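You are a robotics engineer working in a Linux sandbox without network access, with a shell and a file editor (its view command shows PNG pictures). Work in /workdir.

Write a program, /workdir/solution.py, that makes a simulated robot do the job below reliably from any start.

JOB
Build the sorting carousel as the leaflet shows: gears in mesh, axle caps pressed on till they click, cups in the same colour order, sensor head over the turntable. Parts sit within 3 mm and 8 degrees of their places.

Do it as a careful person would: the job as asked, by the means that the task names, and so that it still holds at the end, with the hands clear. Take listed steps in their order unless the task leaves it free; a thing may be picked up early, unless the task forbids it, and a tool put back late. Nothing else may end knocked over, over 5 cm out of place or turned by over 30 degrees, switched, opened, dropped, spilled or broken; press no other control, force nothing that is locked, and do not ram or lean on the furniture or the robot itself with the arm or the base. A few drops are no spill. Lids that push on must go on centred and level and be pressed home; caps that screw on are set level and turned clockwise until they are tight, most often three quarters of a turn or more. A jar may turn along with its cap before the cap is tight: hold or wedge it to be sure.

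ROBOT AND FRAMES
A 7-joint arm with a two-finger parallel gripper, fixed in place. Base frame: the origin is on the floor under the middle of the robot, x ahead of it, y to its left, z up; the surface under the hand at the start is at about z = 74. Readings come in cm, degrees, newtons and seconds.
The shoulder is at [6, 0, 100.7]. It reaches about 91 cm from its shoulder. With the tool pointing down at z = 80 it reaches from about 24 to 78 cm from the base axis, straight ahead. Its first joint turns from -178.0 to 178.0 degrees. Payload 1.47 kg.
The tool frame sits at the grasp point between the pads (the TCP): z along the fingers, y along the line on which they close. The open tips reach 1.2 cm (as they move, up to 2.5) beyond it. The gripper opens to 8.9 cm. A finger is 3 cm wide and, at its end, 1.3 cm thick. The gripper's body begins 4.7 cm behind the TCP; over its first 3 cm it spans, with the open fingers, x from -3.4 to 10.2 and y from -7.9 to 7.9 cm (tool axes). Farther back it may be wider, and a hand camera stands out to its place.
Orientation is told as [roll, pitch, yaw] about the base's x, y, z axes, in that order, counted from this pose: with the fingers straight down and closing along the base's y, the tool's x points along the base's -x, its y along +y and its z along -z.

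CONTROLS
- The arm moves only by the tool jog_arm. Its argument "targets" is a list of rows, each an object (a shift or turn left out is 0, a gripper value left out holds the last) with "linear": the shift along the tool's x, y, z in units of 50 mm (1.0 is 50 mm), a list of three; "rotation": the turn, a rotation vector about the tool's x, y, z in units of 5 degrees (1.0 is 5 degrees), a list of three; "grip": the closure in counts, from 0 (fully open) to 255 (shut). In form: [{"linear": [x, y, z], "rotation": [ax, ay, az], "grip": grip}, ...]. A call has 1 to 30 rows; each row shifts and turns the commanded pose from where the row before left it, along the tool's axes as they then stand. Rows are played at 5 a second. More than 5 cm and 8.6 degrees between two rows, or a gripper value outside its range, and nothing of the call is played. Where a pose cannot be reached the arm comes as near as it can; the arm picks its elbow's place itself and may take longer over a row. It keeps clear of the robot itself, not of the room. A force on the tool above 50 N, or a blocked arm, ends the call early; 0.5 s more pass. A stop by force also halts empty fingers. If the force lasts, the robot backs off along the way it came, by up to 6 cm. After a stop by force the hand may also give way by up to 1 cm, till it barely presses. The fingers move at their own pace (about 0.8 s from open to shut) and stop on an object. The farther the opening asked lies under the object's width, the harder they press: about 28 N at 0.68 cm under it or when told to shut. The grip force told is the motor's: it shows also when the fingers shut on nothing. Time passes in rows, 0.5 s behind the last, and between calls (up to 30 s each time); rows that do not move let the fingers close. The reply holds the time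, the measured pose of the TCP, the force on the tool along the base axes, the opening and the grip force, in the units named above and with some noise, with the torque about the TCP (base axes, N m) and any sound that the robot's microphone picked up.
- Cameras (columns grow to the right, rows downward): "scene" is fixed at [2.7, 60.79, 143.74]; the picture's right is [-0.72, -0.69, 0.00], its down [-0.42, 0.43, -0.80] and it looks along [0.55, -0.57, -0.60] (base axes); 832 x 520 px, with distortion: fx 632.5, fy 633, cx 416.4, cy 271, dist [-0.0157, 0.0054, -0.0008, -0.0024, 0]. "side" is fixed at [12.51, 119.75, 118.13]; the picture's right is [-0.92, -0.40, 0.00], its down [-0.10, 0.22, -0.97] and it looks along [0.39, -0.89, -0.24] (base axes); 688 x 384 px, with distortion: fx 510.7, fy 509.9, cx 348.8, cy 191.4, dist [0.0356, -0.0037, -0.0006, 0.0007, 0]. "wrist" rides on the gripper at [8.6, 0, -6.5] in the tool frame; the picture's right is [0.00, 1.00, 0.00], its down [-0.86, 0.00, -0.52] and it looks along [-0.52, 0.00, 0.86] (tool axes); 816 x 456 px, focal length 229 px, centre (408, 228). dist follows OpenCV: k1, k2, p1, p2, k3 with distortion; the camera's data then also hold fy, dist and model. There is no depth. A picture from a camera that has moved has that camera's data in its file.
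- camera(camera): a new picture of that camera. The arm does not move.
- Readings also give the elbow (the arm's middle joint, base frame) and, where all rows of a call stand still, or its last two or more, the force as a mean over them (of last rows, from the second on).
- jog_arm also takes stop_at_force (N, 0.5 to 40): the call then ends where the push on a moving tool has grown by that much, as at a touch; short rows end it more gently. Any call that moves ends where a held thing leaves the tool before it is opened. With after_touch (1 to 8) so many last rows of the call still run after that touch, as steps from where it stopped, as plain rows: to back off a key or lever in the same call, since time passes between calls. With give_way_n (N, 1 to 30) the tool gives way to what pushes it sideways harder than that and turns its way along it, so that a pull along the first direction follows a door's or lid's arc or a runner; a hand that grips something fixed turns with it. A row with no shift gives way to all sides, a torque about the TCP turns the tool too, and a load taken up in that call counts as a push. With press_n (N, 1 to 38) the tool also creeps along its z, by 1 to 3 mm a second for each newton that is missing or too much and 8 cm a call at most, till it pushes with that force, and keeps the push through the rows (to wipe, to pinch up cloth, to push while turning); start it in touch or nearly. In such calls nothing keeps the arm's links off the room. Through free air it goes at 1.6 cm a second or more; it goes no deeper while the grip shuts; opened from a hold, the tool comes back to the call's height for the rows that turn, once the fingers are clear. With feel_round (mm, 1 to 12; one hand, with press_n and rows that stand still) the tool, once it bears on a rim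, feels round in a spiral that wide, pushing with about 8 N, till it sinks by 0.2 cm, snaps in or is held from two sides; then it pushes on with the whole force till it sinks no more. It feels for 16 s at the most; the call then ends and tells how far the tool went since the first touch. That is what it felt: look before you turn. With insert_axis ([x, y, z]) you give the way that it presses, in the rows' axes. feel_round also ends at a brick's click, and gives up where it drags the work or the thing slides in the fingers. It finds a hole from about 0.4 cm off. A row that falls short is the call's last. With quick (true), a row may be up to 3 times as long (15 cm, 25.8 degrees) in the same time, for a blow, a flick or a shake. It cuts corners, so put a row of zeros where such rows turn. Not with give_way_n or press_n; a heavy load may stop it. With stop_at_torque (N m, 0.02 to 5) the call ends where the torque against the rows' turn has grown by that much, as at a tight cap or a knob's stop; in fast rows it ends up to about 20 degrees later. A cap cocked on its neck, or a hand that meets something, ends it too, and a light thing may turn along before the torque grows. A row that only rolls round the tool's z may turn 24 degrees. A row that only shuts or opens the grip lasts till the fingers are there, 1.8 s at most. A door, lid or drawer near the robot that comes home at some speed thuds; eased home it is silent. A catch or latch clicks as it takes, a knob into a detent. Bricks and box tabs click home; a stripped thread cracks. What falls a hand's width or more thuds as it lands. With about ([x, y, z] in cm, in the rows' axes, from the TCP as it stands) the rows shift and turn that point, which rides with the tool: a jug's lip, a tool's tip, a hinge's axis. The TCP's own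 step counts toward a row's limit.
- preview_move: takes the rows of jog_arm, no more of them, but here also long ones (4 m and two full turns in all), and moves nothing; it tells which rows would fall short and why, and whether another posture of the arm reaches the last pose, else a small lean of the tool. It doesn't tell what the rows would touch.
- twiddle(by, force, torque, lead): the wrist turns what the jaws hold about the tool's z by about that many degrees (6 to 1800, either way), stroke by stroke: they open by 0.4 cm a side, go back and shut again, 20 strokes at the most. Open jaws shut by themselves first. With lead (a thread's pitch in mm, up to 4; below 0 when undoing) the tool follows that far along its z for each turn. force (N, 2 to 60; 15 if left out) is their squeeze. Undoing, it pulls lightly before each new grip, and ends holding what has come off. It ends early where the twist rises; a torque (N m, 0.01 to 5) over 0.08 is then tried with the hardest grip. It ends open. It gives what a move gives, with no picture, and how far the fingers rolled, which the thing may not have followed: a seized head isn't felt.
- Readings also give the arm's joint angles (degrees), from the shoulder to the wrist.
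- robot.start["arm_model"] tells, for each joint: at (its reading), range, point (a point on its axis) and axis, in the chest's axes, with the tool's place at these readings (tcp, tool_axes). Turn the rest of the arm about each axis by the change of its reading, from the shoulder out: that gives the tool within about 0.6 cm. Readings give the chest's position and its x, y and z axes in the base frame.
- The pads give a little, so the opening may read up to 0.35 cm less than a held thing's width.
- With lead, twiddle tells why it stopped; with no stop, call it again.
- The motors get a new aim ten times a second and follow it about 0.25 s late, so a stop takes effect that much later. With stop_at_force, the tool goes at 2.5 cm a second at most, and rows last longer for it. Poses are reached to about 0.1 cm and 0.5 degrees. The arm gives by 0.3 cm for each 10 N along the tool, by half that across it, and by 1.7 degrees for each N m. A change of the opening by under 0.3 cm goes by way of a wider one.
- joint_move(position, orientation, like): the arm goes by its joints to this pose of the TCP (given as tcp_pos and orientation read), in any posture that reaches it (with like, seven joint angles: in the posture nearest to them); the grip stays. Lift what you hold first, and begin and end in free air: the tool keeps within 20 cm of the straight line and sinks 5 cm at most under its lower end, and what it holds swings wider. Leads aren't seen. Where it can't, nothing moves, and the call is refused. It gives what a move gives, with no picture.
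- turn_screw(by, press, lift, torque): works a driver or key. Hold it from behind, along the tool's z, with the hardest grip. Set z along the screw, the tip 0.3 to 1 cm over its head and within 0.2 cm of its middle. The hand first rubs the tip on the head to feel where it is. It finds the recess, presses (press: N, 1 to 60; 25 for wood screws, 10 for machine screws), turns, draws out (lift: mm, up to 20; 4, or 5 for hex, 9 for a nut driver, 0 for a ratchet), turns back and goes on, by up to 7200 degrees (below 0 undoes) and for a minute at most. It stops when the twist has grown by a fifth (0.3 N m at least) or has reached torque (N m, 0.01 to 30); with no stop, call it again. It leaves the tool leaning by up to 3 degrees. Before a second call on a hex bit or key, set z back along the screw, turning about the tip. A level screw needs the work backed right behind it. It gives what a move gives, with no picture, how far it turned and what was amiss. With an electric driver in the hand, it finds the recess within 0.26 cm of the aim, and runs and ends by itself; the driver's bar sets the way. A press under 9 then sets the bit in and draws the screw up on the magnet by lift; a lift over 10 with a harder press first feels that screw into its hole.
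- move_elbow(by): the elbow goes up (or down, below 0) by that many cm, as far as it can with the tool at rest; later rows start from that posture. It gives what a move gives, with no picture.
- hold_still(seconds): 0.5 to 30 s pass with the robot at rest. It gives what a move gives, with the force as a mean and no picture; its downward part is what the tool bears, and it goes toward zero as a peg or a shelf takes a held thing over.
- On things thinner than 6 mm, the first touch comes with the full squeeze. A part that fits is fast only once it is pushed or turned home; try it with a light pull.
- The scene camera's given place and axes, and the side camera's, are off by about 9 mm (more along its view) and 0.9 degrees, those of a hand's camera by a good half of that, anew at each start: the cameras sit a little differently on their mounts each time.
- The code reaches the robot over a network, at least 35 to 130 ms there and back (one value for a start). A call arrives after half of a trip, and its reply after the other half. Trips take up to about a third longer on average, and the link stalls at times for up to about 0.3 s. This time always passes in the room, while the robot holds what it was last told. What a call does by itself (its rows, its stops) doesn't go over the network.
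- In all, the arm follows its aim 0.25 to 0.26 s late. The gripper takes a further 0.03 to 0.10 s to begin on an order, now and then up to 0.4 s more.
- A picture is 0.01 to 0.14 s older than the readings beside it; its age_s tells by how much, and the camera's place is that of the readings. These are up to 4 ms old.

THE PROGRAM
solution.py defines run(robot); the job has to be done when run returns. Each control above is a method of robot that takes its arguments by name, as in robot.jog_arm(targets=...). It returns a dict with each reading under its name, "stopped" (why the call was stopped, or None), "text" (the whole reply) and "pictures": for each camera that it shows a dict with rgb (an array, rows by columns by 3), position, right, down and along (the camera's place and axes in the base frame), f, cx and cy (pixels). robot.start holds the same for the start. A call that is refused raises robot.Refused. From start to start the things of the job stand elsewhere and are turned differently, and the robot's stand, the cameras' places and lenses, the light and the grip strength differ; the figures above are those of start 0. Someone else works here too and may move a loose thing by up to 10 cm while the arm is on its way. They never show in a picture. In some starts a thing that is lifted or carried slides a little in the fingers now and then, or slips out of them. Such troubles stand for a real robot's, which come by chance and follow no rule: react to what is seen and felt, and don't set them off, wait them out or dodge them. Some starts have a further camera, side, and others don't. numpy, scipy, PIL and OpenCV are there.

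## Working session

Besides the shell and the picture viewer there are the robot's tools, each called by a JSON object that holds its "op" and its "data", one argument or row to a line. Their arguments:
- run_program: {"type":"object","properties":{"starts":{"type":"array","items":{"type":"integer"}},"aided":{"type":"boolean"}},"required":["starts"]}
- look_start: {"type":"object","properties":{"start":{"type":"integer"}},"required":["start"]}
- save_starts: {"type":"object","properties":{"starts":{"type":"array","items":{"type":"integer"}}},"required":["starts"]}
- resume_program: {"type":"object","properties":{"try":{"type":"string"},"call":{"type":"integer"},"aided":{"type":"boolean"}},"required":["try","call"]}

Start 0 reads:
time_s: 0.0
tcp_pos: [49.61, -0.15, 103.57]
orientation: [-0.1, 0.0, -0.1]
contact_force: [0.6, -0.2, 0.6]
wrist_torque: [-0.02, -0.02, 0.01]
opening: 8.85
finger_force: 0.1
joint angles: [87.1, -36.1, -68.2, 112.6, -33.4, 83.8, -152.4]
elbow: [10.06, -15.9, 125.48]
chest position: [0.0, -0.02, 100.71]
chest axes: [[1.0, -0.0004, 0.0], [0.0004, 1.0, 0.0], [0.0, 0.0, 1.0]]
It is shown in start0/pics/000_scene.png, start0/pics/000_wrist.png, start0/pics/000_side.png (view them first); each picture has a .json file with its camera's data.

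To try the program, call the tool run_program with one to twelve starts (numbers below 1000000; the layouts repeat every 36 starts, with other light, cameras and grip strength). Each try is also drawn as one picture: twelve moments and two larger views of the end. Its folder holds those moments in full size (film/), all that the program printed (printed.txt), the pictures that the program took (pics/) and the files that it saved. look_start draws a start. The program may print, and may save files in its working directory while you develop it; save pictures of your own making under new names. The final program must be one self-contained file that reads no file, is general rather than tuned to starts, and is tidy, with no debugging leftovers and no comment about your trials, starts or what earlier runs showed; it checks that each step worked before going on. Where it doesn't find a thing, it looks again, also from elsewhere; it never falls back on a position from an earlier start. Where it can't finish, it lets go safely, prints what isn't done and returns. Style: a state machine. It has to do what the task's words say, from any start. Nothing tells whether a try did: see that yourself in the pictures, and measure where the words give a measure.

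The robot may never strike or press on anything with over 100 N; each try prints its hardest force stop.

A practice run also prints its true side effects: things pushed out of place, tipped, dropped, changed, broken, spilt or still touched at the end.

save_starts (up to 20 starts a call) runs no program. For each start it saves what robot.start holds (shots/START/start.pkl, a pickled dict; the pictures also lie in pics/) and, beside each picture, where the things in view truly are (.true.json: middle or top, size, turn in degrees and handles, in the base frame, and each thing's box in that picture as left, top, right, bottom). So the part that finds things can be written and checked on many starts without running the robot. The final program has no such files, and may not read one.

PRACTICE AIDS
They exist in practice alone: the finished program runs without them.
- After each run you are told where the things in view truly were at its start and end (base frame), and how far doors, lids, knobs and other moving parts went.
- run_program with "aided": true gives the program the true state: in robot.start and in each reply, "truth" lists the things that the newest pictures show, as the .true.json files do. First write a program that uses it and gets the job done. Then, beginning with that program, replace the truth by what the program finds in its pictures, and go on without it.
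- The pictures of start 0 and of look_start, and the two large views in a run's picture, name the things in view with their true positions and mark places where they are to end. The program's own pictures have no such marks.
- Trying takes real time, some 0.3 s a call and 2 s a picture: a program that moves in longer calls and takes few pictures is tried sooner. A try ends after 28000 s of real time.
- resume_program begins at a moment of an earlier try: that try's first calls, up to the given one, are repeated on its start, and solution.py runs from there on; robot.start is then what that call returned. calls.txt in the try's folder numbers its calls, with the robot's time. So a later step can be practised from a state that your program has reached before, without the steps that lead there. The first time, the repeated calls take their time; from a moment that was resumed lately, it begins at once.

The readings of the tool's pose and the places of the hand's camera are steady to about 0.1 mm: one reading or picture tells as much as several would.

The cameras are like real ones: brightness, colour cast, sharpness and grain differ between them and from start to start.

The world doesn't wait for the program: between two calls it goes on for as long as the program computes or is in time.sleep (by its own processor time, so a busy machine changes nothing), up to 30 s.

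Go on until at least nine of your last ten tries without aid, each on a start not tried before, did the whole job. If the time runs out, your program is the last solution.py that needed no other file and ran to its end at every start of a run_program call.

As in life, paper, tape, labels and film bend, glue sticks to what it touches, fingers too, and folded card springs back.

```bash
cd /workdir; ls -laR . | head -50; cat start0/pics/*.json; nproc; free -g; python3 -c "import cv2, scipy, numpy; print(cv2.__version__, scipy.__version__, numpy.__version__)"; pip list 2>/dev/null
```

```text
.:
total 16
drwxr-xr-x  4 agent agent 4096 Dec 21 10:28 .
drwxr-xr-x 22 root  root  4096 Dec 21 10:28 ..
drwxr-xr-x  2 agent agent 4096 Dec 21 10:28 pics
drwxr-xr-x  3 agent agent 4096 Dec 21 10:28 start0

./pics:
total 8
drwxr-xr-x 2 agent agent 4096 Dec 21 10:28 .
drwxr-xr-x 4 agent agent 4096 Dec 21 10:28 ..

./start0:
total 12
drwxr-xr-x 3 agent agent 4096 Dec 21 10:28 .
drwxr-xr-x 4 agent agent 4096 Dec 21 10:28 ..
drwxr-xr-x 2 agent agent 4096 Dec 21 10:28 pics

./start0/pics:
total 1432
drwxr-xr-x 2 agent agent   4096 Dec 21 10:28 .
drwxr-xr-x 3 agent agent   4096 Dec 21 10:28 ..
-rw-r--r-- 1 agent agent    274 Jan  1  1970 000_scene.json
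-rw-r--r-- 1 agent agent 541358 Jan  1  1970 000_scene.png
-rw-r--r-- 1 agent agent    276 Jan  1  1970 000_side.json
-rw-r--r-- 1 agent agent 358549 Jan  1  1970 000_side.png
-rw-r--r-- 1 agent agent    195 Jan  1  1970 000_wrist.json
-rw-r--r-- 1 agent agent 539044 Jan  1  1970 000_wrist.png
{"position": [2.7, 60.79, 143.74], "right": [-0.7195, -0.6945, 0.0], "down": [-0.4187, 0.4338, -0.7978], "along": [0.5541, -0.574, -0.6029], "f": 632.5, "cx": 416.4, "cy": 271.0, "fy": 633.0, "dist": [-0.0157, 0.0054, -0.0008, -0.0024, 0], "model": "radial", "age_s": 0.067}{"position": [12.51, 119.75, 118.13], "right": [-0.9157, -0.4019, 0.0], "down": [-0.095, 0.2164, -0.9717], "along": [0.3905, -0.8897, -0.2364], "f": 510.7, "cx": 348.8, "cy": 191.4, "fy": 509.9, "dist": [0.0356, -0.0037, -0.0006, 0.0007, 0], "model": "radial", "age_s": 0.121}{"position": [40.95, -0.22, 110.02], "right": [0.0016, 1.0, -0.0006], "down": [0.8551, -0.0011, 0.5183], "along": [0.5183, -0.0013, -0.8551], "f": 228.8, "cx": 408.0, "cy": 228.0, "age_s": 0.045}2
               total        used        free      shared  buff/cache   available
Mem:               3           0           3           0           0           3
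Swap:              0           0           0
4.12.0 1.16.1 2.3.5
```

View /workdir/start0/pics/000_scene.png

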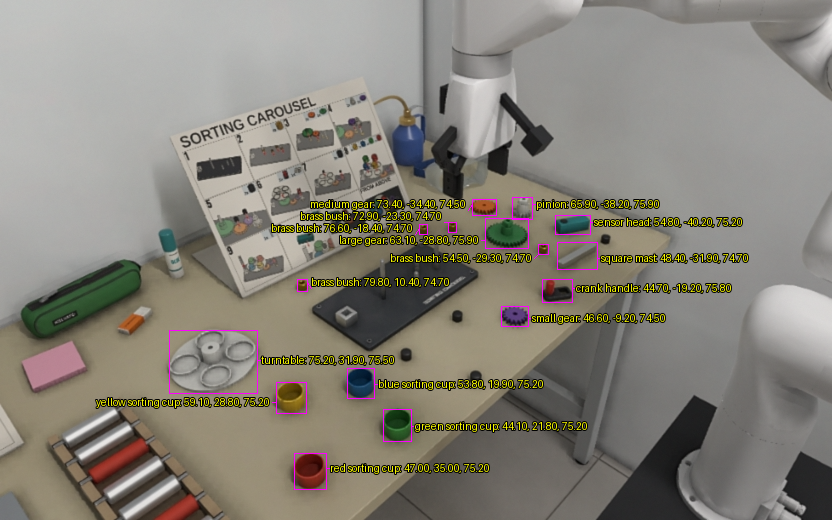

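View /workdir/start0/pics/000_wrist.png

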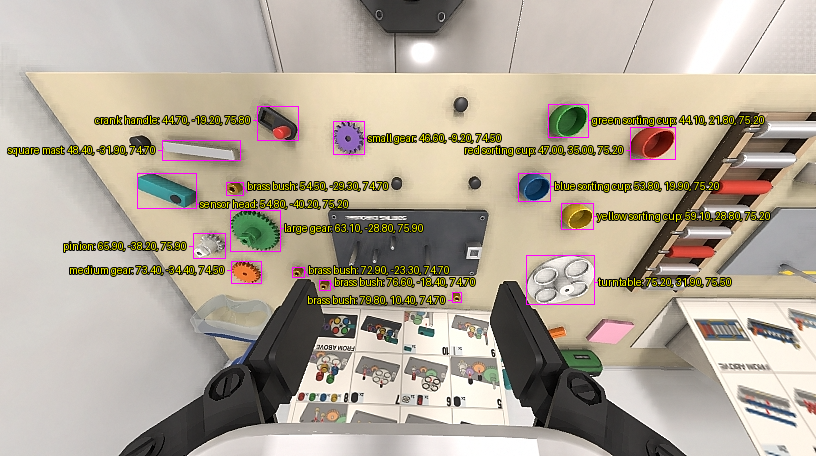

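View /workdir/start0/pics/000_side.png

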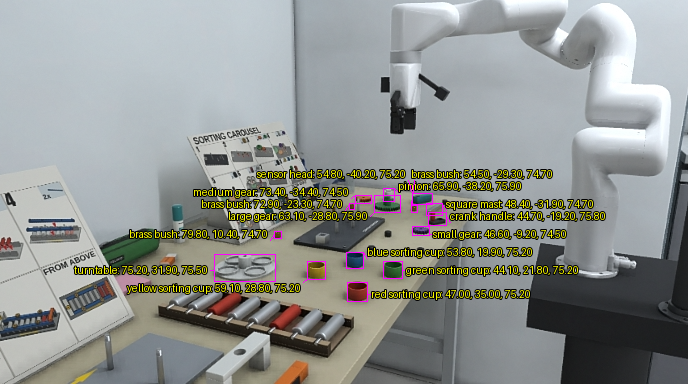

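{"op": "save_starts", "data": {
  "starts": [0,1,2,3,4,5,6,7,8,9,10,11]
}}

```text
shots/0: start.pkl, pics/000_scene.true.json, pics/000_wrist.true.json, pics/000_side.true.json
shots/1: start.pkl, pics/000_scene.true.json, pics/000_wrist.true.json, pics/000_side.true.json
shots/2: start.pkl, pics/000_scene.true.json, pics/000_wrist.true.json, pics/000_side.true.json
shots/3: start.pkl, pics/000_scene.true.json, pics/000_wrist.true.json, pics/000_side.true.json
shots/4: start.pkl, pics/000_scene.true.json, pics/000_wrist.true.json, pics/000_side.true.json
shots/5: start.pkl, pics/000_scene.true.json, pics/000_wrist.true.json, pics/000_side.true.json
shots/6: start.pkl, pics/000_scene.true.json, pics/000_wrist.true.json, pics/000_side.true.json
shots/7: start.pkl, pics/000_scene.true.json, pics/000_wrist.true.json, pics/000_side.true.json
shots/8: start.pkl, pics/000_scene.true.json, pics/000_wrist.true.json, pics/000_side.true.json
shots/9: start.pkl, pics/000_scene.true.json, pics/000_wrist.true.json, pics/000_side.true.json
shots/10: start.pkl, pics/000_scene.true.json, pics/000_wrist.true.json, pics/000_side.true.json
shots/11: start.pkl, pics/000_scene.true.json, pics/000_wrist.true.json, pics/000_side.true.json
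```

{"op": "look_start", "data": {
  "start": 1
}}

```text
time_s: 0.0
tcp_pos: [29.77, -31.28, 109.13]
orientation: [0.0, 0.0, 0.0]
contact_force: [0.3, 0.6, -0.2]
wrist_torque: [0.0, -0.02, 0.04]
opening: 8.9
finger_force: 0.0
joint angles: [-51.2, -16.5, -1.4, 113.5, -0.4, 83.0, 127.6]
elbow: [3.88, 2.66, 130.36]
chest position: [0.02, -0.02, 100.71]
chest axes: [[1.0, 0.0, 0.0], [0.0, 1.0, 0.0], [0.0, 0.0, 1.0]]
pictures: runs/002_start1/pics/000_scene.png, runs/002_start1/pics/000_wrist.png, runs/002_start1/pics/000_side.png
```

```bash
cd /workdir; python3 - <<'E'
import json,pickle
for n in ['scene','wrist']:
    d=json.load(open(f'shots/0/pics/000_{n}.true.json'))
    print(type(d))
    if isinstance(d,dict):
        for k,v in d.items(): 
            if isinstance(v,list):
                print(k)
                for x in v: print('  ',x)
            else: print(k,v)
    else:
        for x in d: print(x)
s=pickle.load(open('shots/0/start.pkl','rb'))
for k,v in s.items():
    if k!='pictures': print(k,':',v)
for k,v in s['pictures'].items(): print(k,{a:(b if a!='rgb' else b.shape) for a,b in v.items()})
E
ls shots/0 shots/0/pics
```

```text
<class 'dict'>
time_s 0.0
things
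   {'name': 'large gear', 'centre': [63.1, -28.8, 75.9], 'size': [8.5, 8.5, 3.8], 'yaw': -1.0, 'tilt': 0, 'foot_top_z': [74.0, 77.8], 'box': [485, 218, 528, 248]}
   {'name': 'medium gear', 'centre': [73.4, -34.4, 74.5], 'size': [5.5, 5.5, 1.0], 'yaw': -95.0, 'tilt': 0, 'foot_top_z': [74.0, 75.0], 'box': [472, 199, 496, 215]}
   {'name': 'small gear', 'centre': [46.6, -9.2, 74.5], 'size': [4.5, 4.5, 1.0], 'yaw': -72.0, 'tilt': 0, 'foot_top_z': [74.0, 75.0], 'box': [501, 306, 528, 326]}
   {'name': 'pinion', 'centre': [65.9, -38.2, 75.9], 'size': [4.0, 3.9, 3.8], 'yaw': -69.0, 'tilt': 0, 'foot_top_z': [74.0, 77.8], 'box': [512, 197, 532, 219]}
   {'name': 'brass bush', 'centre': [54.5, -29.3, 74.7], 'size': [1.8, 1.7, 1.4], 'yaw': 117.0, 'tilt': 0, 'foot_top_z': [74.0, 75.4], 'box': [538, 244, 548, 254]}
   {'name': 'brass bush', 'centre': [79.8, 10.4, 74.7], 'size': [1.8, 1.7, 1.4], 'yaw': 117.0, 'tilt': 0, 'foot_top_z': [74.0, 75.4], 'box': [297, 279, 307, 291]}
   {'name': 'brass bush', 'centre': [72.9, -23.3, 74.7], 'size': [1.8, 1.7, 1.4], 'yaw': 71.0, 'tilt': 0, 'foot_top_z': [74.0, 75.4], 'box': [448, 222, 456, 232]}
   {'name': 'brass bush', 'centre': [76.6, -18.4, 74.7], 'size': [1.8, 1.7, 1.4], 'yaw': -8.0, 'tilt': 0, 'foot_top_z': [74.0, 75.4], 'box': [419, 224, 427, 234]}
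   {'name': 'turntable', 'centre': [75.2, 31.9, 75.5], 'size': [13.4, 13.4, 3.0], 'yaw': -71.0, 'tilt': 0, 'foot_top_z': [74.0, 77.0], 'box': [169, 330, 257, 393]}
   {'name': 'red sorting cup', 'centre': [47.0, 35.0, 75.2], 'size': [4.0, 4.0, 2.4], 'yaw': 2.0, 'tilt': 0, 'foot_top_z': [74.0, 76.4], 'box': [294, 453, 326, 489]}
   {'name': 'green sorting cup', 'centre': [44.1, 21.8, 75.2], 'size': [4.0, 4.0, 2.4], 'yaw': 76.0, 'tilt': 0, 'foot_top_z': [74.0, 76.4], 'box': [383, 409, 411, 441]}
   {'name': 'blue sorting cup', 'centre': [53.8, 19.9, 75.2], 'size': [4.0, 4.0, 2.4], 'yaw': -96.0, 'tilt': 0, 'foot_top_z': [74.0, 76.4], 'box': [347, 368, 374, 398]}
   {'name': 'yellow sorting cup', 'centre': [59.1, 28.8, 75.2], 'size': [4.0, 4.0, 2.4], 'yaw': 43.0, 'tilt': 0, 'foot_top_z': [74.0, 76.4], 'box': [276, 382, 306, 413]}
   {'name': 'crank handle', 'centre': [44.7, -19.2, 75.8], 'size': [5.0, 2.6, 3.6], 'yaw': 55.0, 'tilt': 0, 'foot_top_z': [74.0, 77.6], 'box': [542, 279, 572, 302]}
   {'name': 'square mast', 'centre': [48.4, -31.9, 74.7], 'size': [1.4, 1.4, 10.2], 'yaw': -7.0, 'tilt': 90, 'foot_top_z': [74.0, 75.4], 'box': [557, 242, 597, 269]}
   {'name': 'sensor head', 'centre': [54.8, -40.2, 75.2], 'size': [6.8, 2.4, 2.4], 'yaw': 61.0, 'tilt': 0, 'foot_top_z': [74.0, 76.4], 'box': [555, 215, 590, 234]}
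<class 'dict'>
time_s 0.0
things
   {'name': 'large gear', 'centre': [63.1, -28.8, 75.9], 'size': [8.5, 8.5, 3.8], 'yaw': -1.0, 'tilt': 0, 'foot_top_z': [74.0, 77.8], 'box': [230, 210, 280, 251]}
   {'name': 'medium gear', 'centre': [73.4, -34.4, 74.5], 'size': [5.5, 5.5, 1.0], 'yaw': -95.0, 'tilt': 0, 'foot_top_z': [74.0, 75.0], 'box': [231, 261, 261, 283]}
   {'name': 'small gear', 'centre': [46.6, -9.2, 74.5], 'size': [4.5, 4.5, 1.0], 'yaw': -72.0, 'tilt': 0, 'foot_top_z': [74.0, 75.0], 'box': [333, 121, 364, 154]}
   {'name': 'pinion', 'centre': [65.9, -38.2, 75.9], 'size': [4.0, 3.9, 3.8], 'yaw': -69.0, 'tilt': 0, 'foot_top_z': [74.0, 77.8], 'box': [193, 233, 225, 258]}
   {'name': 'brass bush', 'centre': [54.5, -29.3, 74.7], 'size': [1.8, 1.7, 1.4], 'yaw': 117.0, 'tilt': 0, 'foot_top_z': [74.0, 75.4], 'box': [226, 182, 243, 195]}
   {'name': 'brass bush', 'centre': [79.8, 10.4, 74.7], 'size': [1.8, 1.7, 1.4], 'yaw': 117.0, 'tilt': 0, 'foot_top_z': [74.0, 75.4], 'box': [452, 292, 461, 302]}
   {'name': 'brass bush', 'centre': [72.9, -23.3, 74.7], 'size': [1.8, 1.7, 1.4], 'yaw': 71.0, 'tilt': 0, 'foot_top_z': [74.0, 75.4], 'box': [292, 267, 304, 277]}
   {'name': 'brass bush', 'centre': [76.6, -18.4, 74.7], 'size': [1.8, 1.7, 1.4], 'yaw': -8.0, 'tilt': 0, 'foot_top_z': [74.0, 75.4], 'box': [319, 280, 330, 290]}
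   {'name': 'turntable', 'centre': [75.2, 31.9, 75.5], 'size': [13.4, 13.4, 3.0], 'yaw': -71.0, 'tilt': 0, 'foot_top_z': [74.0, 77.0], 'box': [526, 255, 594, 304]}
   {'name': 'red sorting cup', 'centre': [47.0, 35.0, 75.2], 'size': [4.0, 4.0, 2.4], 'yaw': 2.0, 'tilt': 0, 'foot_top_z': [74.0, 76.4], 'box': [630, 127, 675, 159]}
   {'name': 'green sorting cup', 'centre': [44.1, 21.8, 75.2], 'size': [4.0, 4.0, 2.4], 'yaw': 76.0, 'tilt': 0, 'foot_top_z': [74.0, 76.4], 'box': [548, 104, 588, 137]}
   {'name': 'blue sorting cup', 'centre': [53.8, 19.9, 75.2], 'size': [4.0, 4.0, 2.4], 'yaw': -96.0, 'tilt': 0, 'foot_top_z': [74.0, 76.4], 'box': [518, 173, 550, 201]}
   {'name': 'yellow sorting cup', 'centre': [59.1, 28.8, 75.2], 'size': [4.0, 4.0, 2.4], 'yaw': 43.0, 'tilt': 0, 'foot_top_z': [74.0, 76.4], 'box': [561, 203, 593, 229]}
   {'name': 'crank handle', 'centre': [44.7, -19.2, 75.8], 'size': [5.0, 2.6, 3.6], 'yaw': 55.0, 'tilt': 0, 'foot_top_z': [74.0, 77.6], 'box': [257, 106, 298, 140]}
   {'name': 'square mast', 'centre': [48.4, -31.9, 74.7], 'size': [1.4, 1.4, 10.2], 'yaw': -7.0, 'tilt': 90, 'foot_top_z': [74.0, 75.4], 'box': [162, 140, 240, 160]}
   {'name': 'sensor head', 'centre': [54.8, -40.2, 75.2], 'size': [6.8, 2.4, 2.4], 'yaw': 61.0, 'tilt': 0, 'foot_top_z': [74.0, 76.4], 'box': [137, 173, 196, 208]}
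stopped : None
text : time_s: 0.0
tcp_pos: [49.61, -0.15, 103.57]
orientation: [-0.1, 0.0, -0.1]
contact_force: [0.6, -0.2, 0.6]
wrist_torque: [-0.02, -0.02, 0.01]
opening: 8.85
finger_force: 0.1
joint angles: [87.1, -36.1, -68.2, 112.6, -33.4, 83.8, -152.4]
elbow: [10.06, -15.9, 125.48]
chest position: [0.0, -0.02, 100.71]
chest axes: [[1.0, -0.0004, 0.0], [0.0004, 1.0, 0.0], [0.0, 0.0, 1.0]]
time_s : 0.0
tcp_pos : [49.61, -0.15, 103.57]
orientation : [-0.1, 0.0, -0.1]
contact_force : [0.6, -0.2, 0.6]
wrist_torque : [-0.02, -0.02, 0.01]
opening : 8.85
finger_force : 0.1
joint angles : [87.1, -36.1, -68.2, 112.6, -33.4, 83.8, -152.4]
elbow : [10.06, -15.9, 125.48]
chest position : [0.0, -0.02, 100.71]
chest axes : [[1.0, -0.0004, 0.0], [0.0004, 1.0, 0.0], [0.0, 0.0, 1.0]]
arm_model : {'at': [87.12, -36.07, -68.19, 112.57, -33.43, 83.8, -152.4], 'range': [[-175.0, 175.0], [-116.0, 118.0], [-175.0, 175.0], [-3.0, 181.0], [-175.0, 175.0], [-95.0, 178.0], [-175.0, 175.0]], 'point': [[6.0, 0.0, 0.0], [6.0, 0.0, 0.0], [5.13, -17.23, 23.68], [10.08, -15.9, 24.83], [42.86, -3.62, 27.56], [42.86, -3.62, 27.56], [49.6, -0.11, 17.86]], 'axis': [[0.0, 0.0, 1.0], [-0.9987, 0.0503, 0.0], [-0.0296, -0.5881, 0.8083], [-0.3334, 0.7682, 0.5466], [0.8815, 0.4596, -0.1082], [-0.4624, 0.8867, -0.0013], [0.0004, -0.0013, -1.0]], 'slides': [False, False, False, False, False, False, False], 'tcp': [49.61, -0.13, 2.88], 'tool_axes': [[-1.0, 0.0011, -0.0004], [0.0011, 1.0, -0.0013], [0.0004, -0.0013, -1.0]]}
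scene {'position': array([  2.7 ,  60.79, 143.74]), 'right': array([-0.7195, -0.6945,  0.    ]), 'down': array([-0.4187,  0.4338, -0.7978]), 'along': array([ 0.5541, -0.574 , -0.6029]), 'f': 632.5, 'cx': 416.4, 'cy': 271.0, 'fy': 633.0, 'dist': array([-0.0157,  0.0054, -0.0008, -0.0024,  0.    ]), 'model': 'radial', 'age_s': 0.067, 'rgb': (520, 832, 3)}
wrist {'position': array([ 40.95,  -0.22, 110.02]), 'right': array([ 1.6e-03,  1.0e+00, -6.0e-04]), 'down': array([ 0.8551, -0.0011,  0.5183]), 'along': array([ 0.5183, -0.0013, -0.8551]), 'f': 228.8, 'cx': 408.0, 'cy': 228.0, 'age_s': 0.045, 'rgb': (456, 816, 3)}
side {'position': array([ 12.51, 119.75, 118.13]), 'right': array([-0.9157, -0.4019,  0.    ]), 'down': array([-0.095 ,  0.2164, -0.9717]), 'along': array([ 0.3905, -0.8897, -0.2364]), 'f': 510.7, 'cx': 348.8, 'cy': 191.4, 'fy': 509.9, 'dist': array([ 0.0356, -0.0037, -0.0006,  0.0007,  0.    ]), 'model': 'radial', 'age_s': 0.121, 'rgb': (384, 688, 3)}
shots/0:
pics
start.pkl

shots/0/pics:
000_scene.json
000_scene.png
000_scene.true.json
000_side.json
000_side.png
000_side.true.json
000_wrist.json
000_wrist.png
000_wrist.true.json
```

View /workdir/runs/002_start1/pics/000_scene.png

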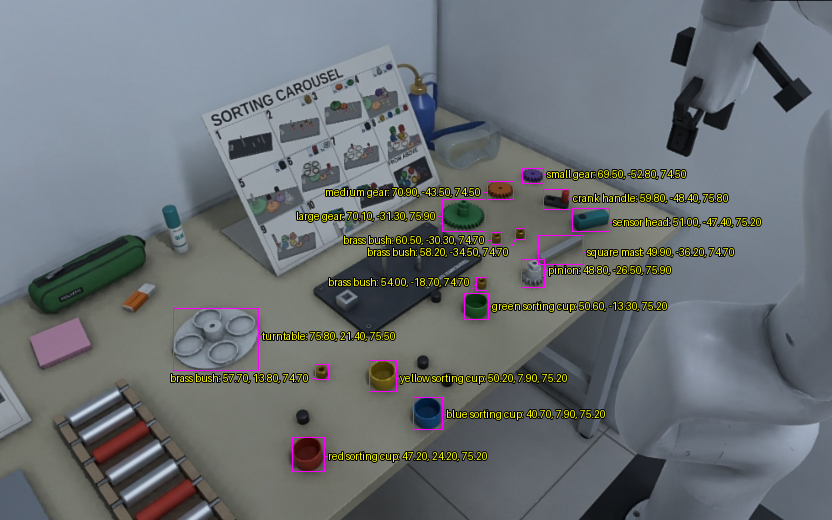

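View /workdir/runs/002_start1/pics/000_wrist.png

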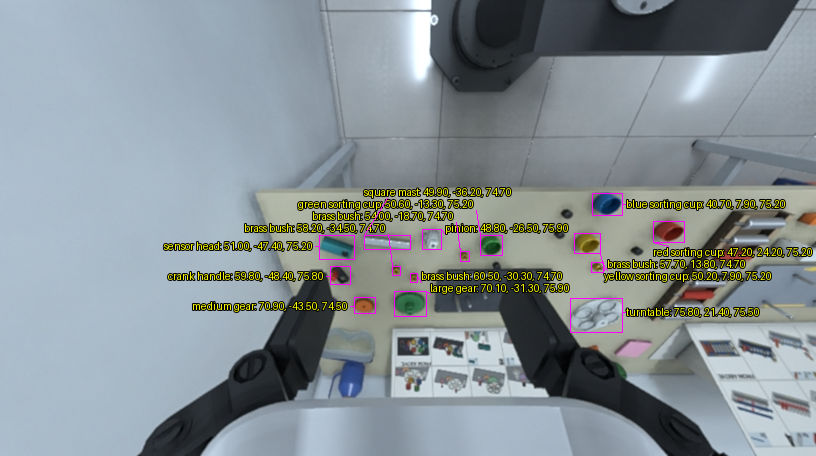

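```bash
cd /workdir; mkdir -p dev tmp; python3 - <<'E'
import pickle, cv2, numpy as np
ims=[];ws=[]
for i in range(12):
    s=pickle.load(open(f'shots/{i}/start.pkl','rb'))
    print(i,s['tcp_pos'],s['orientation'],s['joint angles'],s['chest position'],{k:(v['rgb'].shape,round(v['f'])) for k,v in s['pictures'].items()}, s['pictures']['scene']['position'], s['opening'])
    ims.append(cv2.resize(s['pictures']['scene']['rgb'][:,:,::-1],(624,390),interpolation=cv2.INTER_AREA))
    ws.append(cv2.resize(s['pictures']['wrist']['rgb'][:,:,::-1],(612,342),interpolation=cv2.INTER_AREA))
cv2.imwrite('tmp/a.png',np.vstack([np.hstack(ims[i*3:i*3+3]) for i in range(4)]))
cv2.imwrite('tmp/b.png',np.vstack([np.hstack(ws[i*3:i*3+3]) for i in range(4)]))
s=pickle.load(open(f'shots/0/start.pkl','rb'))
cv2.imwrite('tmp/c.png',cv2.resize(s['pictures']['scene']['rgb'][60:360,150:500,::-1],None,fx=4,fy=4,interpolation=cv2.INTER_CUBIC))
E
```

```text
0 [49.61, -0.15, 103.57] [-0.1, 0.0, -0.1] [87.1, -36.1, -68.2, 112.6, -33.4, 83.8, -152.4] [0.0, -0.02, 100.71] {'scene': ((520, 832, 3), 632), 'wrist': ((456, 816, 3), 229), 'side': ((384, 688, 3), 511)} [  2.7   60.79 143.74] 8.85
1 [29.77, -31.28, 109.13] [0.0, 0.0, 0.0] [-51.2, -16.5, -1.4, 113.5, -0.4, 83.0, 127.6] [0.02, -0.02, 100.71] {'scene': ((520, 832, 3), 646), 'wrist': ((456, 816, 3), 229), 'side': ((384, 688, 3), 511)} [  1.14  47.49 151.27] 8.9
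2 [39.01, -3.83, 112.57] [0.0, 0.0, -0.1] [69.7, -48.6, -43.5, 113.7, -32.1, 103.4, -150.6] [0.01, 0.0, 100.7] {'scene': ((520, 832, 3), 631), 'wrist': ((456, 816, 3), 229), 'side': ((384, 688, 3), 511)} [ -2.83  70.43 125.66] 8.88
3 [38.46, 3.91, 106.81] [0.0, 0.0, -0.1] [79.8, -52.6, -45.3, 125.1, -34.6, 96.2, -136.0] [-0.0, -0.02, 100.71] {'scene': ((520, 832, 3), 649), 'wrist': ((456, 816, 3), 229), 'side': ((384, 688, 3), 405)} [ 67.24 -41.35 181.03] 8.88
4 [47.51, -13.45, 107.42] [0.0, 0.0, 0.0] [-57.1, -10.4, 35.5, 108.3, 6.1, 80.3, 156.9] [0.0, 0.0, 100.7] {'scene': ((520, 832, 3), 544), 'wrist': ((456, 816, 3), 229), 'side': ((384, 688, 3), 435)} [ 32.45  29.69 178.84] 8.89
5 [26.99, 39.17, 109.24] [0.0, 0.0, 0.0] [60.9, -6.5, 0.8, 103.5, 0.1, 83.0, -118.3] [-0.0, 0.01, 100.7] {'scene': ((520, 832, 3), 583), 'wrist': ((456, 816, 3), 229), 'side': ((384, 688, 3), 511)} [ 55.07  31.88 192.75] 8.87
6 [40.65, 9.37, 103.17] [0.0, 0.0, 0.0] [68.8, -33.8, -42.1, 128.0, -22.3, 79.2, -143.7] [0.01, 0.02, 100.69] {'scene': ((520, 832, 3), 700), 'wrist': ((456, 816, 3), 229), 'side': ((384, 688, 3), 511)} [ -0.18  98.25 174.53] 8.91
7 [36.86, -28.0, 112.35] [0.0, 0.0, 0.0] [-30.3, -11.2, -10.3, 103.0, -2.0, 88.1, 139.6] [0.02, -0.0, 100.7] {'scene': ((520, 832, 3), 691), 'wrist': ((456, 816, 3), 229), 'side': ((384, 688, 3), 511)} [ 34.37 -10.55 191.42] 8.88
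8 [43.98, 5.98, 105.81] [0.0, 0.0, 0.0] [84.6, -40.8, -54.4, 118.5, -32.2, 88.4, -141.1] [0.01, -0.0, 100.71] {'scene': ((520, 832, 3), 613), 'wrist': ((456, 816, 3), 229), 'side': ((384, 688, 3), 511)} [ 58.11  15.8  190.73] 8.89
9 [33.63, -35.62, 102.25] [0.0, 0.0, 0.0] [-50.5, -5.3, -1.6, 113.7, -0.2, 71.6, 128.0] [0.0, -0.0, 100.71] {'scene': ((520, 832, 3), 684), 'wrist': ((456, 816, 3), 229), 'side': ((384, 688, 3), 511)} [ 24.37  -1.11 192.74] 8.9
10 [42.3, -4.48, 105.34] [0.0, 0.0, -0.1] [72.6, -50.0, -53.0, 121.5, -37.9, 93.3, -150.4] [-0.02, -0.02, 100.71] {'scene': ((520, 832, 3), 700), 'wrist': ((456, 816, 3), 229), 'side': ((384, 688, 3), 511)} [  0.64  56.13 167.  ] 8.89
11 [34.55, 30.82, 110.68] [0.0, -0.1, 0.0] [44.7, -10.9, 2.2, 105.7, 0.4, 85.2, -133.1] [0.01, -0.01, 100.68] {'scene': ((520, 832, 3), 700), 'wrist': ((456, 816, 3), 229), 'side': ((384, 688, 3), 462)} [ 32.69   9.14 183.44] 8.88
```

View /workdir/tmp/a.png

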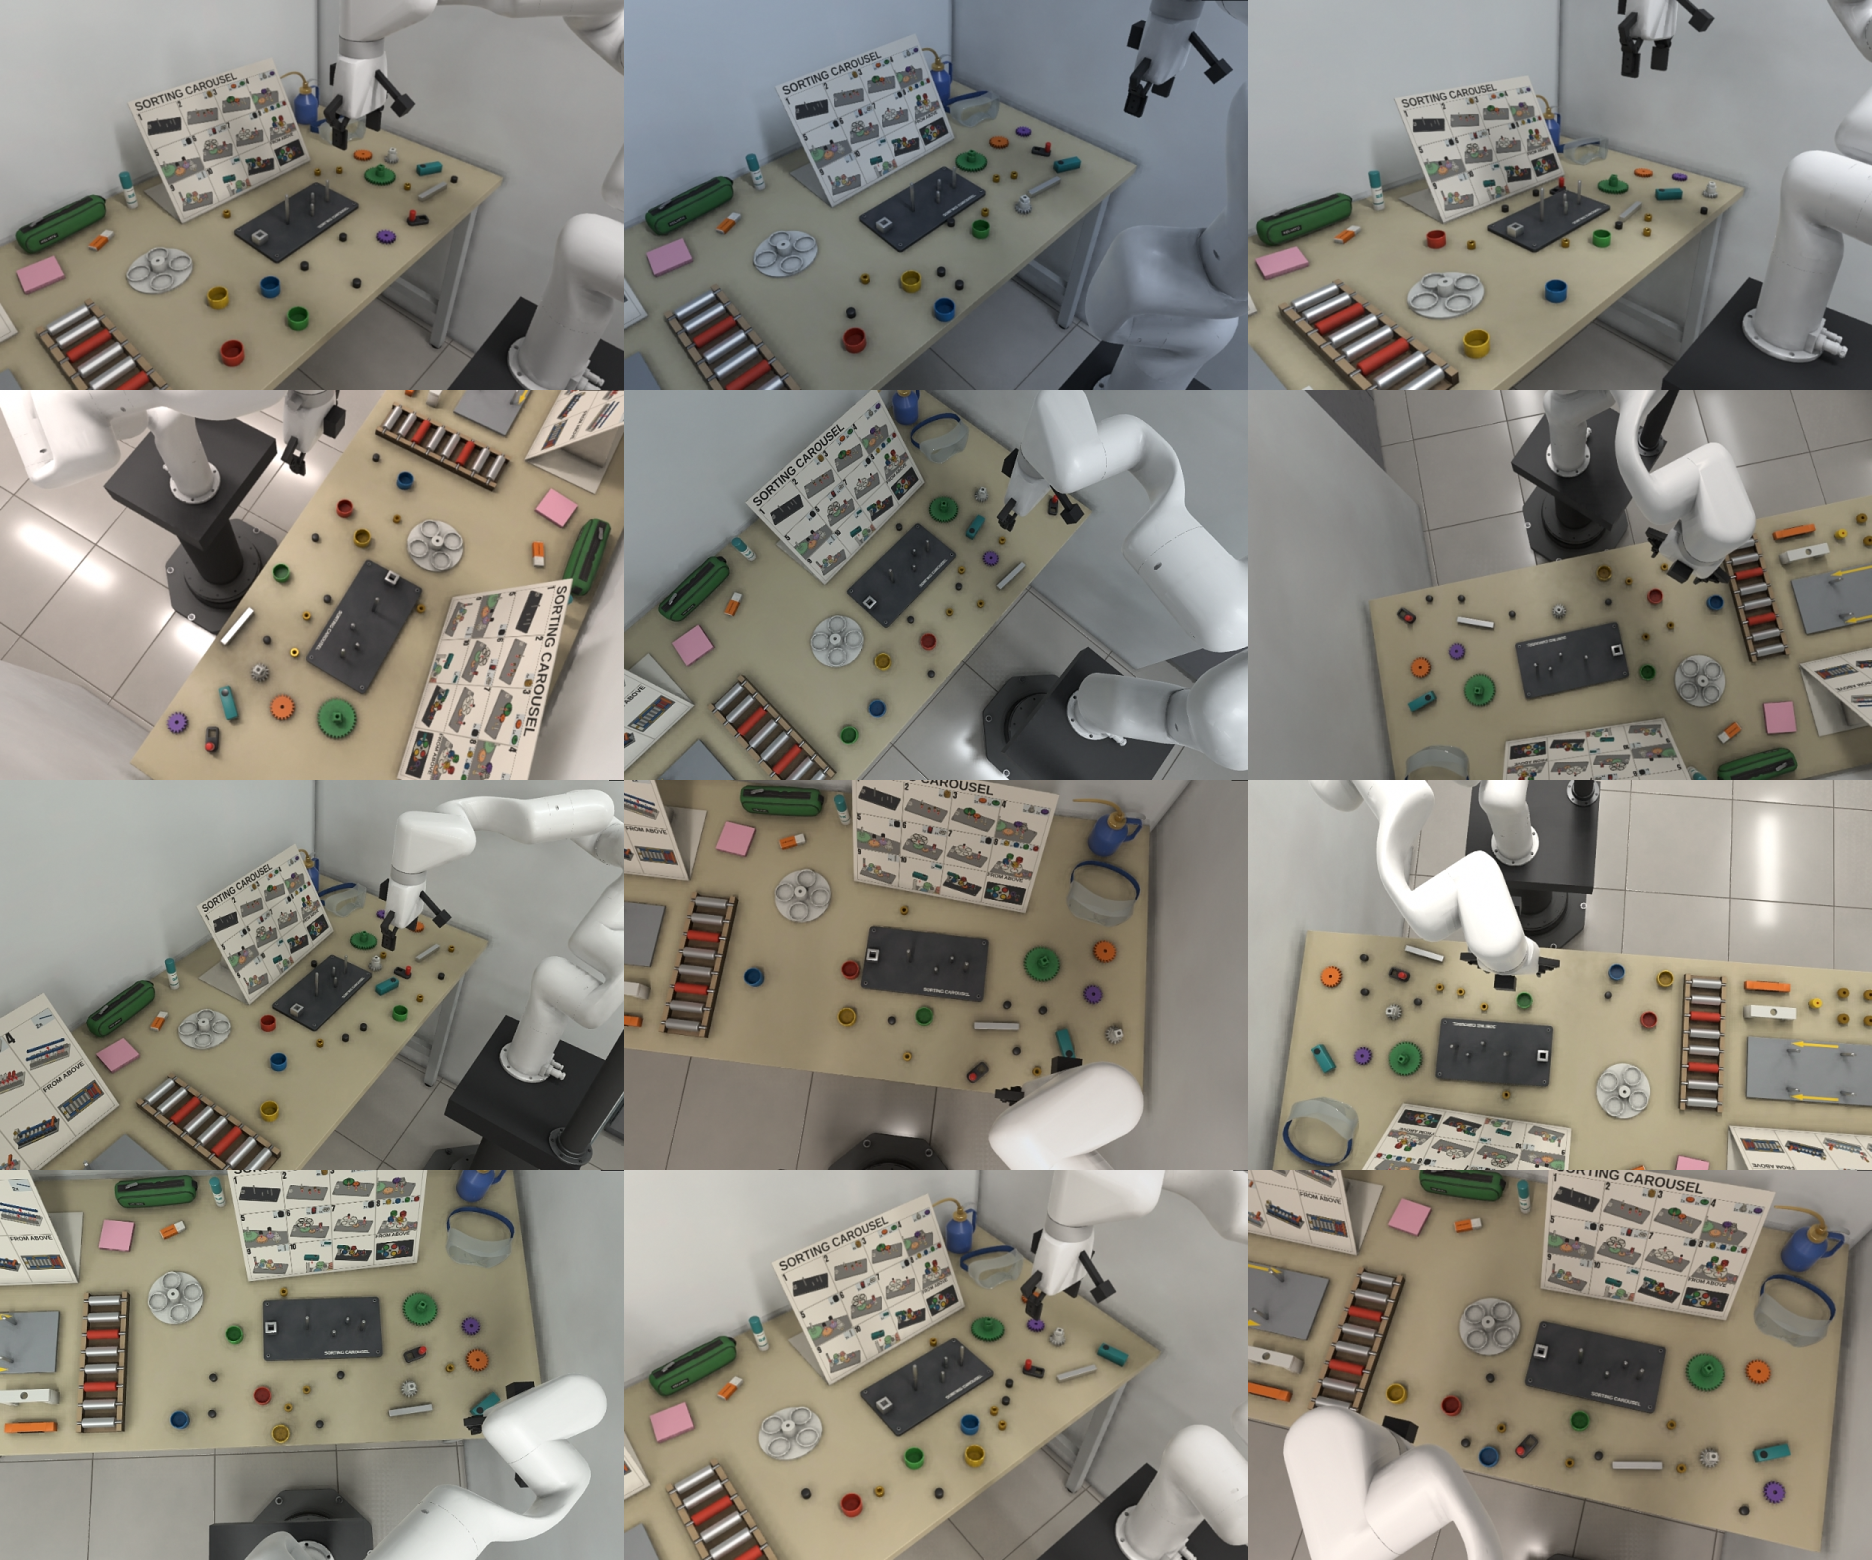

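View /workdir/tmp/c.png

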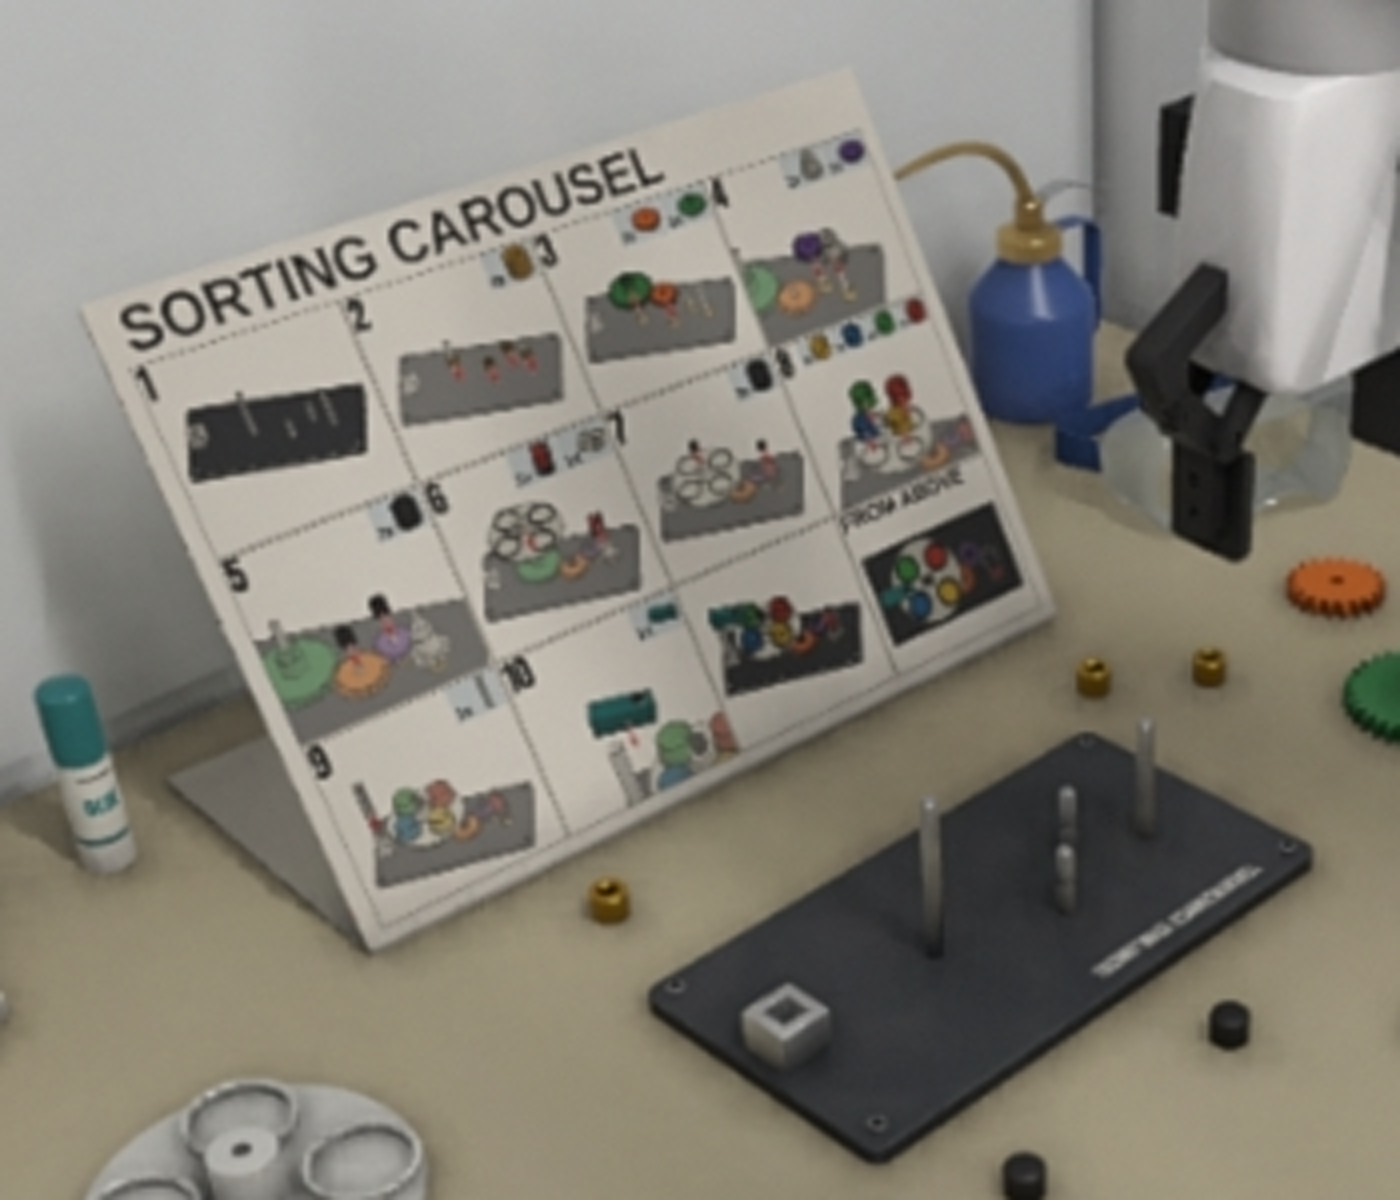

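```bash
cd /workdir; cat > dev/base.py <<'E'
import numpy as np, cv2, time, pickle, os
from scipy.spatial.transform import Rotation as Rot
R0=np.diag([-1.,1,-1])
def rot_of(o): return Rot.from_euler('xyz',o,degrees=True).as_matrix()@R0
def pose_of(r): return np.array(r['tcp_pos'],float),rot_of(r['orientation'])
class Arm:
    def __init__(s,robot):
        s.r=robot; s.last=robot.start; s.grip=0; s.log=[]
    def rows(s,p0,Ra,p1,Rb,step=4.5,astep=8):
        rv=Rot.from_matrix(Ra.T@Rb).as_rotvec()
        n=max(1,int(np.ceil(max(np.linalg.norm(p1-p0)/step,np.degrees(np.linalg.norm(rv))/astep))))
        out=[]
        for i in range(n):
            Rc=Ra@Rot.from_rotvec(rv*i/n).as_matrix()
            out.append({'linear':(Rc.T@(p1-p0)/n/5).tolist(),'rotation':(np.degrees(rv)/n/5).tolist(),'grip':s.grip})
        return out
    def jog(s,rows,**k):
        t=time.time()
        for i in range(0,len(rows),30):
            s.last=s.r.jog_arm(targets=rows[i:i+30],**k)
        print('jog',len(rows),k,'t',s.last['time_s'],s.last['tcp_pos'],s.last['orientation'],s.last['contact_force'],s.last['opening'],s.last['stopped'],list(s.last.get('pictures',{})),round(time.time()-t,2))
        return s.last
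    def go(s,p,o=(0,0,0),step=4.5,**k):
        p0,Ra=pose_of(s.last)
        return s.jog(s.rows(p0,Ra,np.array(p,float),rot_of(o),step),**k)
    def snap(s,name,cam='wrist'):
        t=time.time()
        r=s.r.camera(camera=cam)
        pic=dict(r['pictures'][cam]); 
        d={k:v for k,v in r.items() if k!='pictures'}; d['pic']=pic
        pickle.dump(d,open(name+'.pkl','wb'))
        cv2.imwrite(name+'.png',pic['rgb'][:,:,::-1])
        print('snap',name,round(time.time()-t,2))
        return r
E
cat dev/base.py > solution.py; cat >> solution.py <<'E'
def run(robot):
    print(os.getcwd(), os.path.exists('/workdir/dev/base.py'), [m for m in dir(robot) if m[0]!='_'])
    a=Arm(robot)
    r=a.go([60,0,100]); print(r['text']); print({k:v for k,v in r.items() if k not in('pictures','text')})
    r=a.snap('v0'); print(r['text'])
    a.go([74,0,98],[0,-50,0]); a.snap('l0')
    for i,(y,z,x) in enumerate([(9,97,82),(-9,97,82),(-9,88,78),(9,88,78)]):
        a.go([x,y,z],[0,-50,0]); a.snap('l%d'%(i+1))
    a.go([60,0,95])
    a.go([66,0,86]); a.snap('p0')
    a.go([66,10,84]); a.snap('p1')
    a.go([66,-29,84]); a.snap('g0')
    a.go([50,-19,82]); a.snap('g1')
    a.go([57,-38,82]); a.snap('g2')
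    a.go([68,-36,82]); a.snap('g3')
    a.go([60,0,90]); 
    a.go([72,30,84]); a.snap('t0')
    a.go([55,15,81]); a.snap('c0')
E
```

```text
(no output)
```

{"op": "run_program", "data": {
  "starts": [0],
  "aided": true
}}

```text
start 0: the program ran to its end; ended at 27 s after 30 calls; force stops 4, the hardest at 65 N; side effects: none; picture: runs/003_start0/film.png
truly, at the start (base frame, cm): large gear middle [63.1, -28.8, 75.9], turned -1.0 degrees; medium gear middle [73.4, -34.4, 74.5], turned -95.0 degrees; small gear middle [46.6, -9.2, 74.5], turned -72.0 degrees; pinion middle [65.9, -38.2, 75.9], turned -69.0 degrees; brass bush middle [54.5, -29.3, 74.7], turned 117.0 degrees; brass bush middle [79.8, 10.4, 74.7], turned 117.0 degrees; brass bush middle [72.9, -23.3, 74.7], turned 71.0 degrees; brass bush middle [76.6, -18.4, 74.7], turned -8.0 degrees; turntable middle [75.2, 31.9, 75.5], turned -71.0 degrees; red sorting cup middle [47.0, 35.0, 75.2], turned 2.0 degrees; green sorting cup middle [44.1, 21.8, 75.2], turned 76.0 degrees; blue sorting cup middle [53.8, 19.9, 75.2], turned -96.0 degrees; yellow sorting cup middle [59.1, 28.8, 75.2], turned 43.0 degrees; crank handle middle [44.7, -19.2, 75.8], turned 55.0 degrees; square mast middle [48.4, -31.9, 74.7], turned -7.0 degrees; sensor head middle [54.8, -40.2, 75.2], turned 61.0 degrees
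truly, at the end (base frame, cm): large gear middle [63.1, -28.8, 75.9], turned -1.0 degrees; medium gear middle [73.4, -34.4, 74.5], turned -95.0 degrees; small gear middle [46.6, -9.2, 74.5], turned -72.0 degrees; pinion middle [65.9, -38.2, 75.9], turned -69.0 degrees; brass bush middle [54.5, -29.3, 74.7], turned 117.0 degrees; brass bush middle [79.8, 10.4, 74.7], turned 117.0 degrees; brass bush middle [72.9, -23.3, 74.7], turned 71.0 degrees; brass bush middle [76.6, -18.4, 74.7], turned -8.0 degrees; turntable middle [75.2, 31.9, 75.5], turned -71.0 degrees; red sorting cup middle [47.0, 35.0, 75.2], turned 2.0 degrees; green sorting cup middle [44.1, 21.8, 75.2], turned 76.0 degrees; blue sorting cup middle [53.8, 19.9, 75.2], turned -96.0 degrees; yellow sorting cup middle [59.1, 28.8, 75.2], turned 43.0 degrees; crank handle middle [44.7, -19.2, 75.8], turned 55.0 degrees; square mast middle [48.4, -31.9, 74.7], turned -7.0 degrees; sensor head middle [54.8, -40.2, 75.2], turned 61.0 degrees
k handle', 'centre': [44.7, -19.2, 75.8], 'size': [5.0, 2.6, 3.6], 'yaw': 55.0, 'tilt': 0, 'foot_top_z': [74.0, 77.6]}, {'name': 'square mast', 'centre': [48.4, -31.9, 74.7], 'size': [1.4, 1.4, 10.2], 'yaw': -7.0, 'tilt': 90, 'foot_top_z': [74.0, 75.4]}, {'name': 'sensor head', 'centre': [54.8, -40.2, 75.2], 'size': [6.8, 2.4, 2.4], 'yaw': 61.0, 'tilt': 0, 'foot_top_z': [74.0, 76.4]}]}
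snap v0 1.99
taken
jog 7 {} t 3.5 [73.87, 0.05, 98.17] [-0.3, -50.0, 0.2] [0.1, 0.1, 0.7] 8.85 None [] 1.64
snap l0 1.61
jog 3 {} t 5.5 [81.99, 9.02, 97.44] [0.3, -50.3, -0.3] [0.1, 0.2, 0.8] 8.85 None [] 1.45
snap l1 2.17
jog 5 {} t 8.1 [82.26, -9.18, 97.03] [-0.1, -49.9, 0.3] [0.0, -0.3, 0.5] 8.85 None [] 1.83
snap l2 1.49
jog 3 {} t 9.4 [77.77, -8.75, 87.72] [-0.1, -50.1, 0.4] [-0.3, -0.6, -0.6] 8.85 None [] 1.13
snap l3 1.79
jog 4 {} t 10.9 [78.12, 8.88, 87.78] [-0.2, -49.9, -0.3] [0.6, -0.4, 0.0] 8.85 None [] 1.21
snap l4 2.05
jog 7 {} t 13.2 [60.03, 0.18, 94.98] [0.4, 0.1, 0.1] [0.4, 0.3, 0.3] 8.85 None [] 1.2
jog 3 {} t 15.1 [66.34, -0.03, 86.09] [0.0, -0.1, 0.1] [0.5, 1.3, -0.2] 8.85 None [] 1.38
snap p0 1.41
jog 3 {} t 16.4 [66.18, 7.41, 84.21] [-1.9, 0.1, -1.7] [-4.4, -27.3, 8.3] 8.87 None [] 1.01
snap p1 1.76
jog 9 {} t 17.9 [65.95, -0.89, 83.72] [0.7, 0.0, 0.6] [2.2, 2.8, -1.4] 8.88 stopped in row 5: the force on the tool passed its limit at 50 N (the readings are from after the stop); the commanded pose is now the measured one [] 1.46
snap g0 1.43
jog 6 {} t 18.9 [65.46, -0.91, 83.68] [1.4, -1.2, 0.9] [0.9, 2.7, -0.7] 8.88 stopped in row 2: the force on the tool passed its limit at 50 N (the readings are from after the stop); the commanded pose is now the measured one [] 0.8
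snap g1 1.38
jog 9 {} t 20.0 [65.36, -0.92, 83.62] [2.6, -2.3, 2.5] [2.1, 4.4, -2.2] 8.88 stopped in row 3: the force on the tool passed its limit at 65 N (the readings are from after the stop); the commanded pose is now the measured one [] 0.84
snap g2 1.41
jog 8 {} t 21.2 [65.59, -1.0, 83.5] [4.3, -1.9, 5.7] [0.6, 4.3, 0.1] 8.88 stopped in row 3: the force on the tool passed its limit at 57 N (the readings are from after the stop); the commanded pose is now the measured one [] 0.82
snap g3 1.41
jog 2 {} t 22.3 [59.86, -0.37, 89.86] [-0.1, 0.0, -0.5] [1.0, -0.8, 0.3] 8.88 None [] 0.76
jog 8 {} t 24.8 [70.22, 26.64, 85.12] [0.2, 0.1, 0.2] [0.0, -0.2, -0.8] 8.88 None [] 2.17
snap t0 1.39
jog 5 {} t 27.3 [55.37, 14.97, 80.77] [-0.3, -0.1, 0.2] [-0.1, -0.3, -0.1] 8.88 None [] 1.34
snap c0 1.43
```

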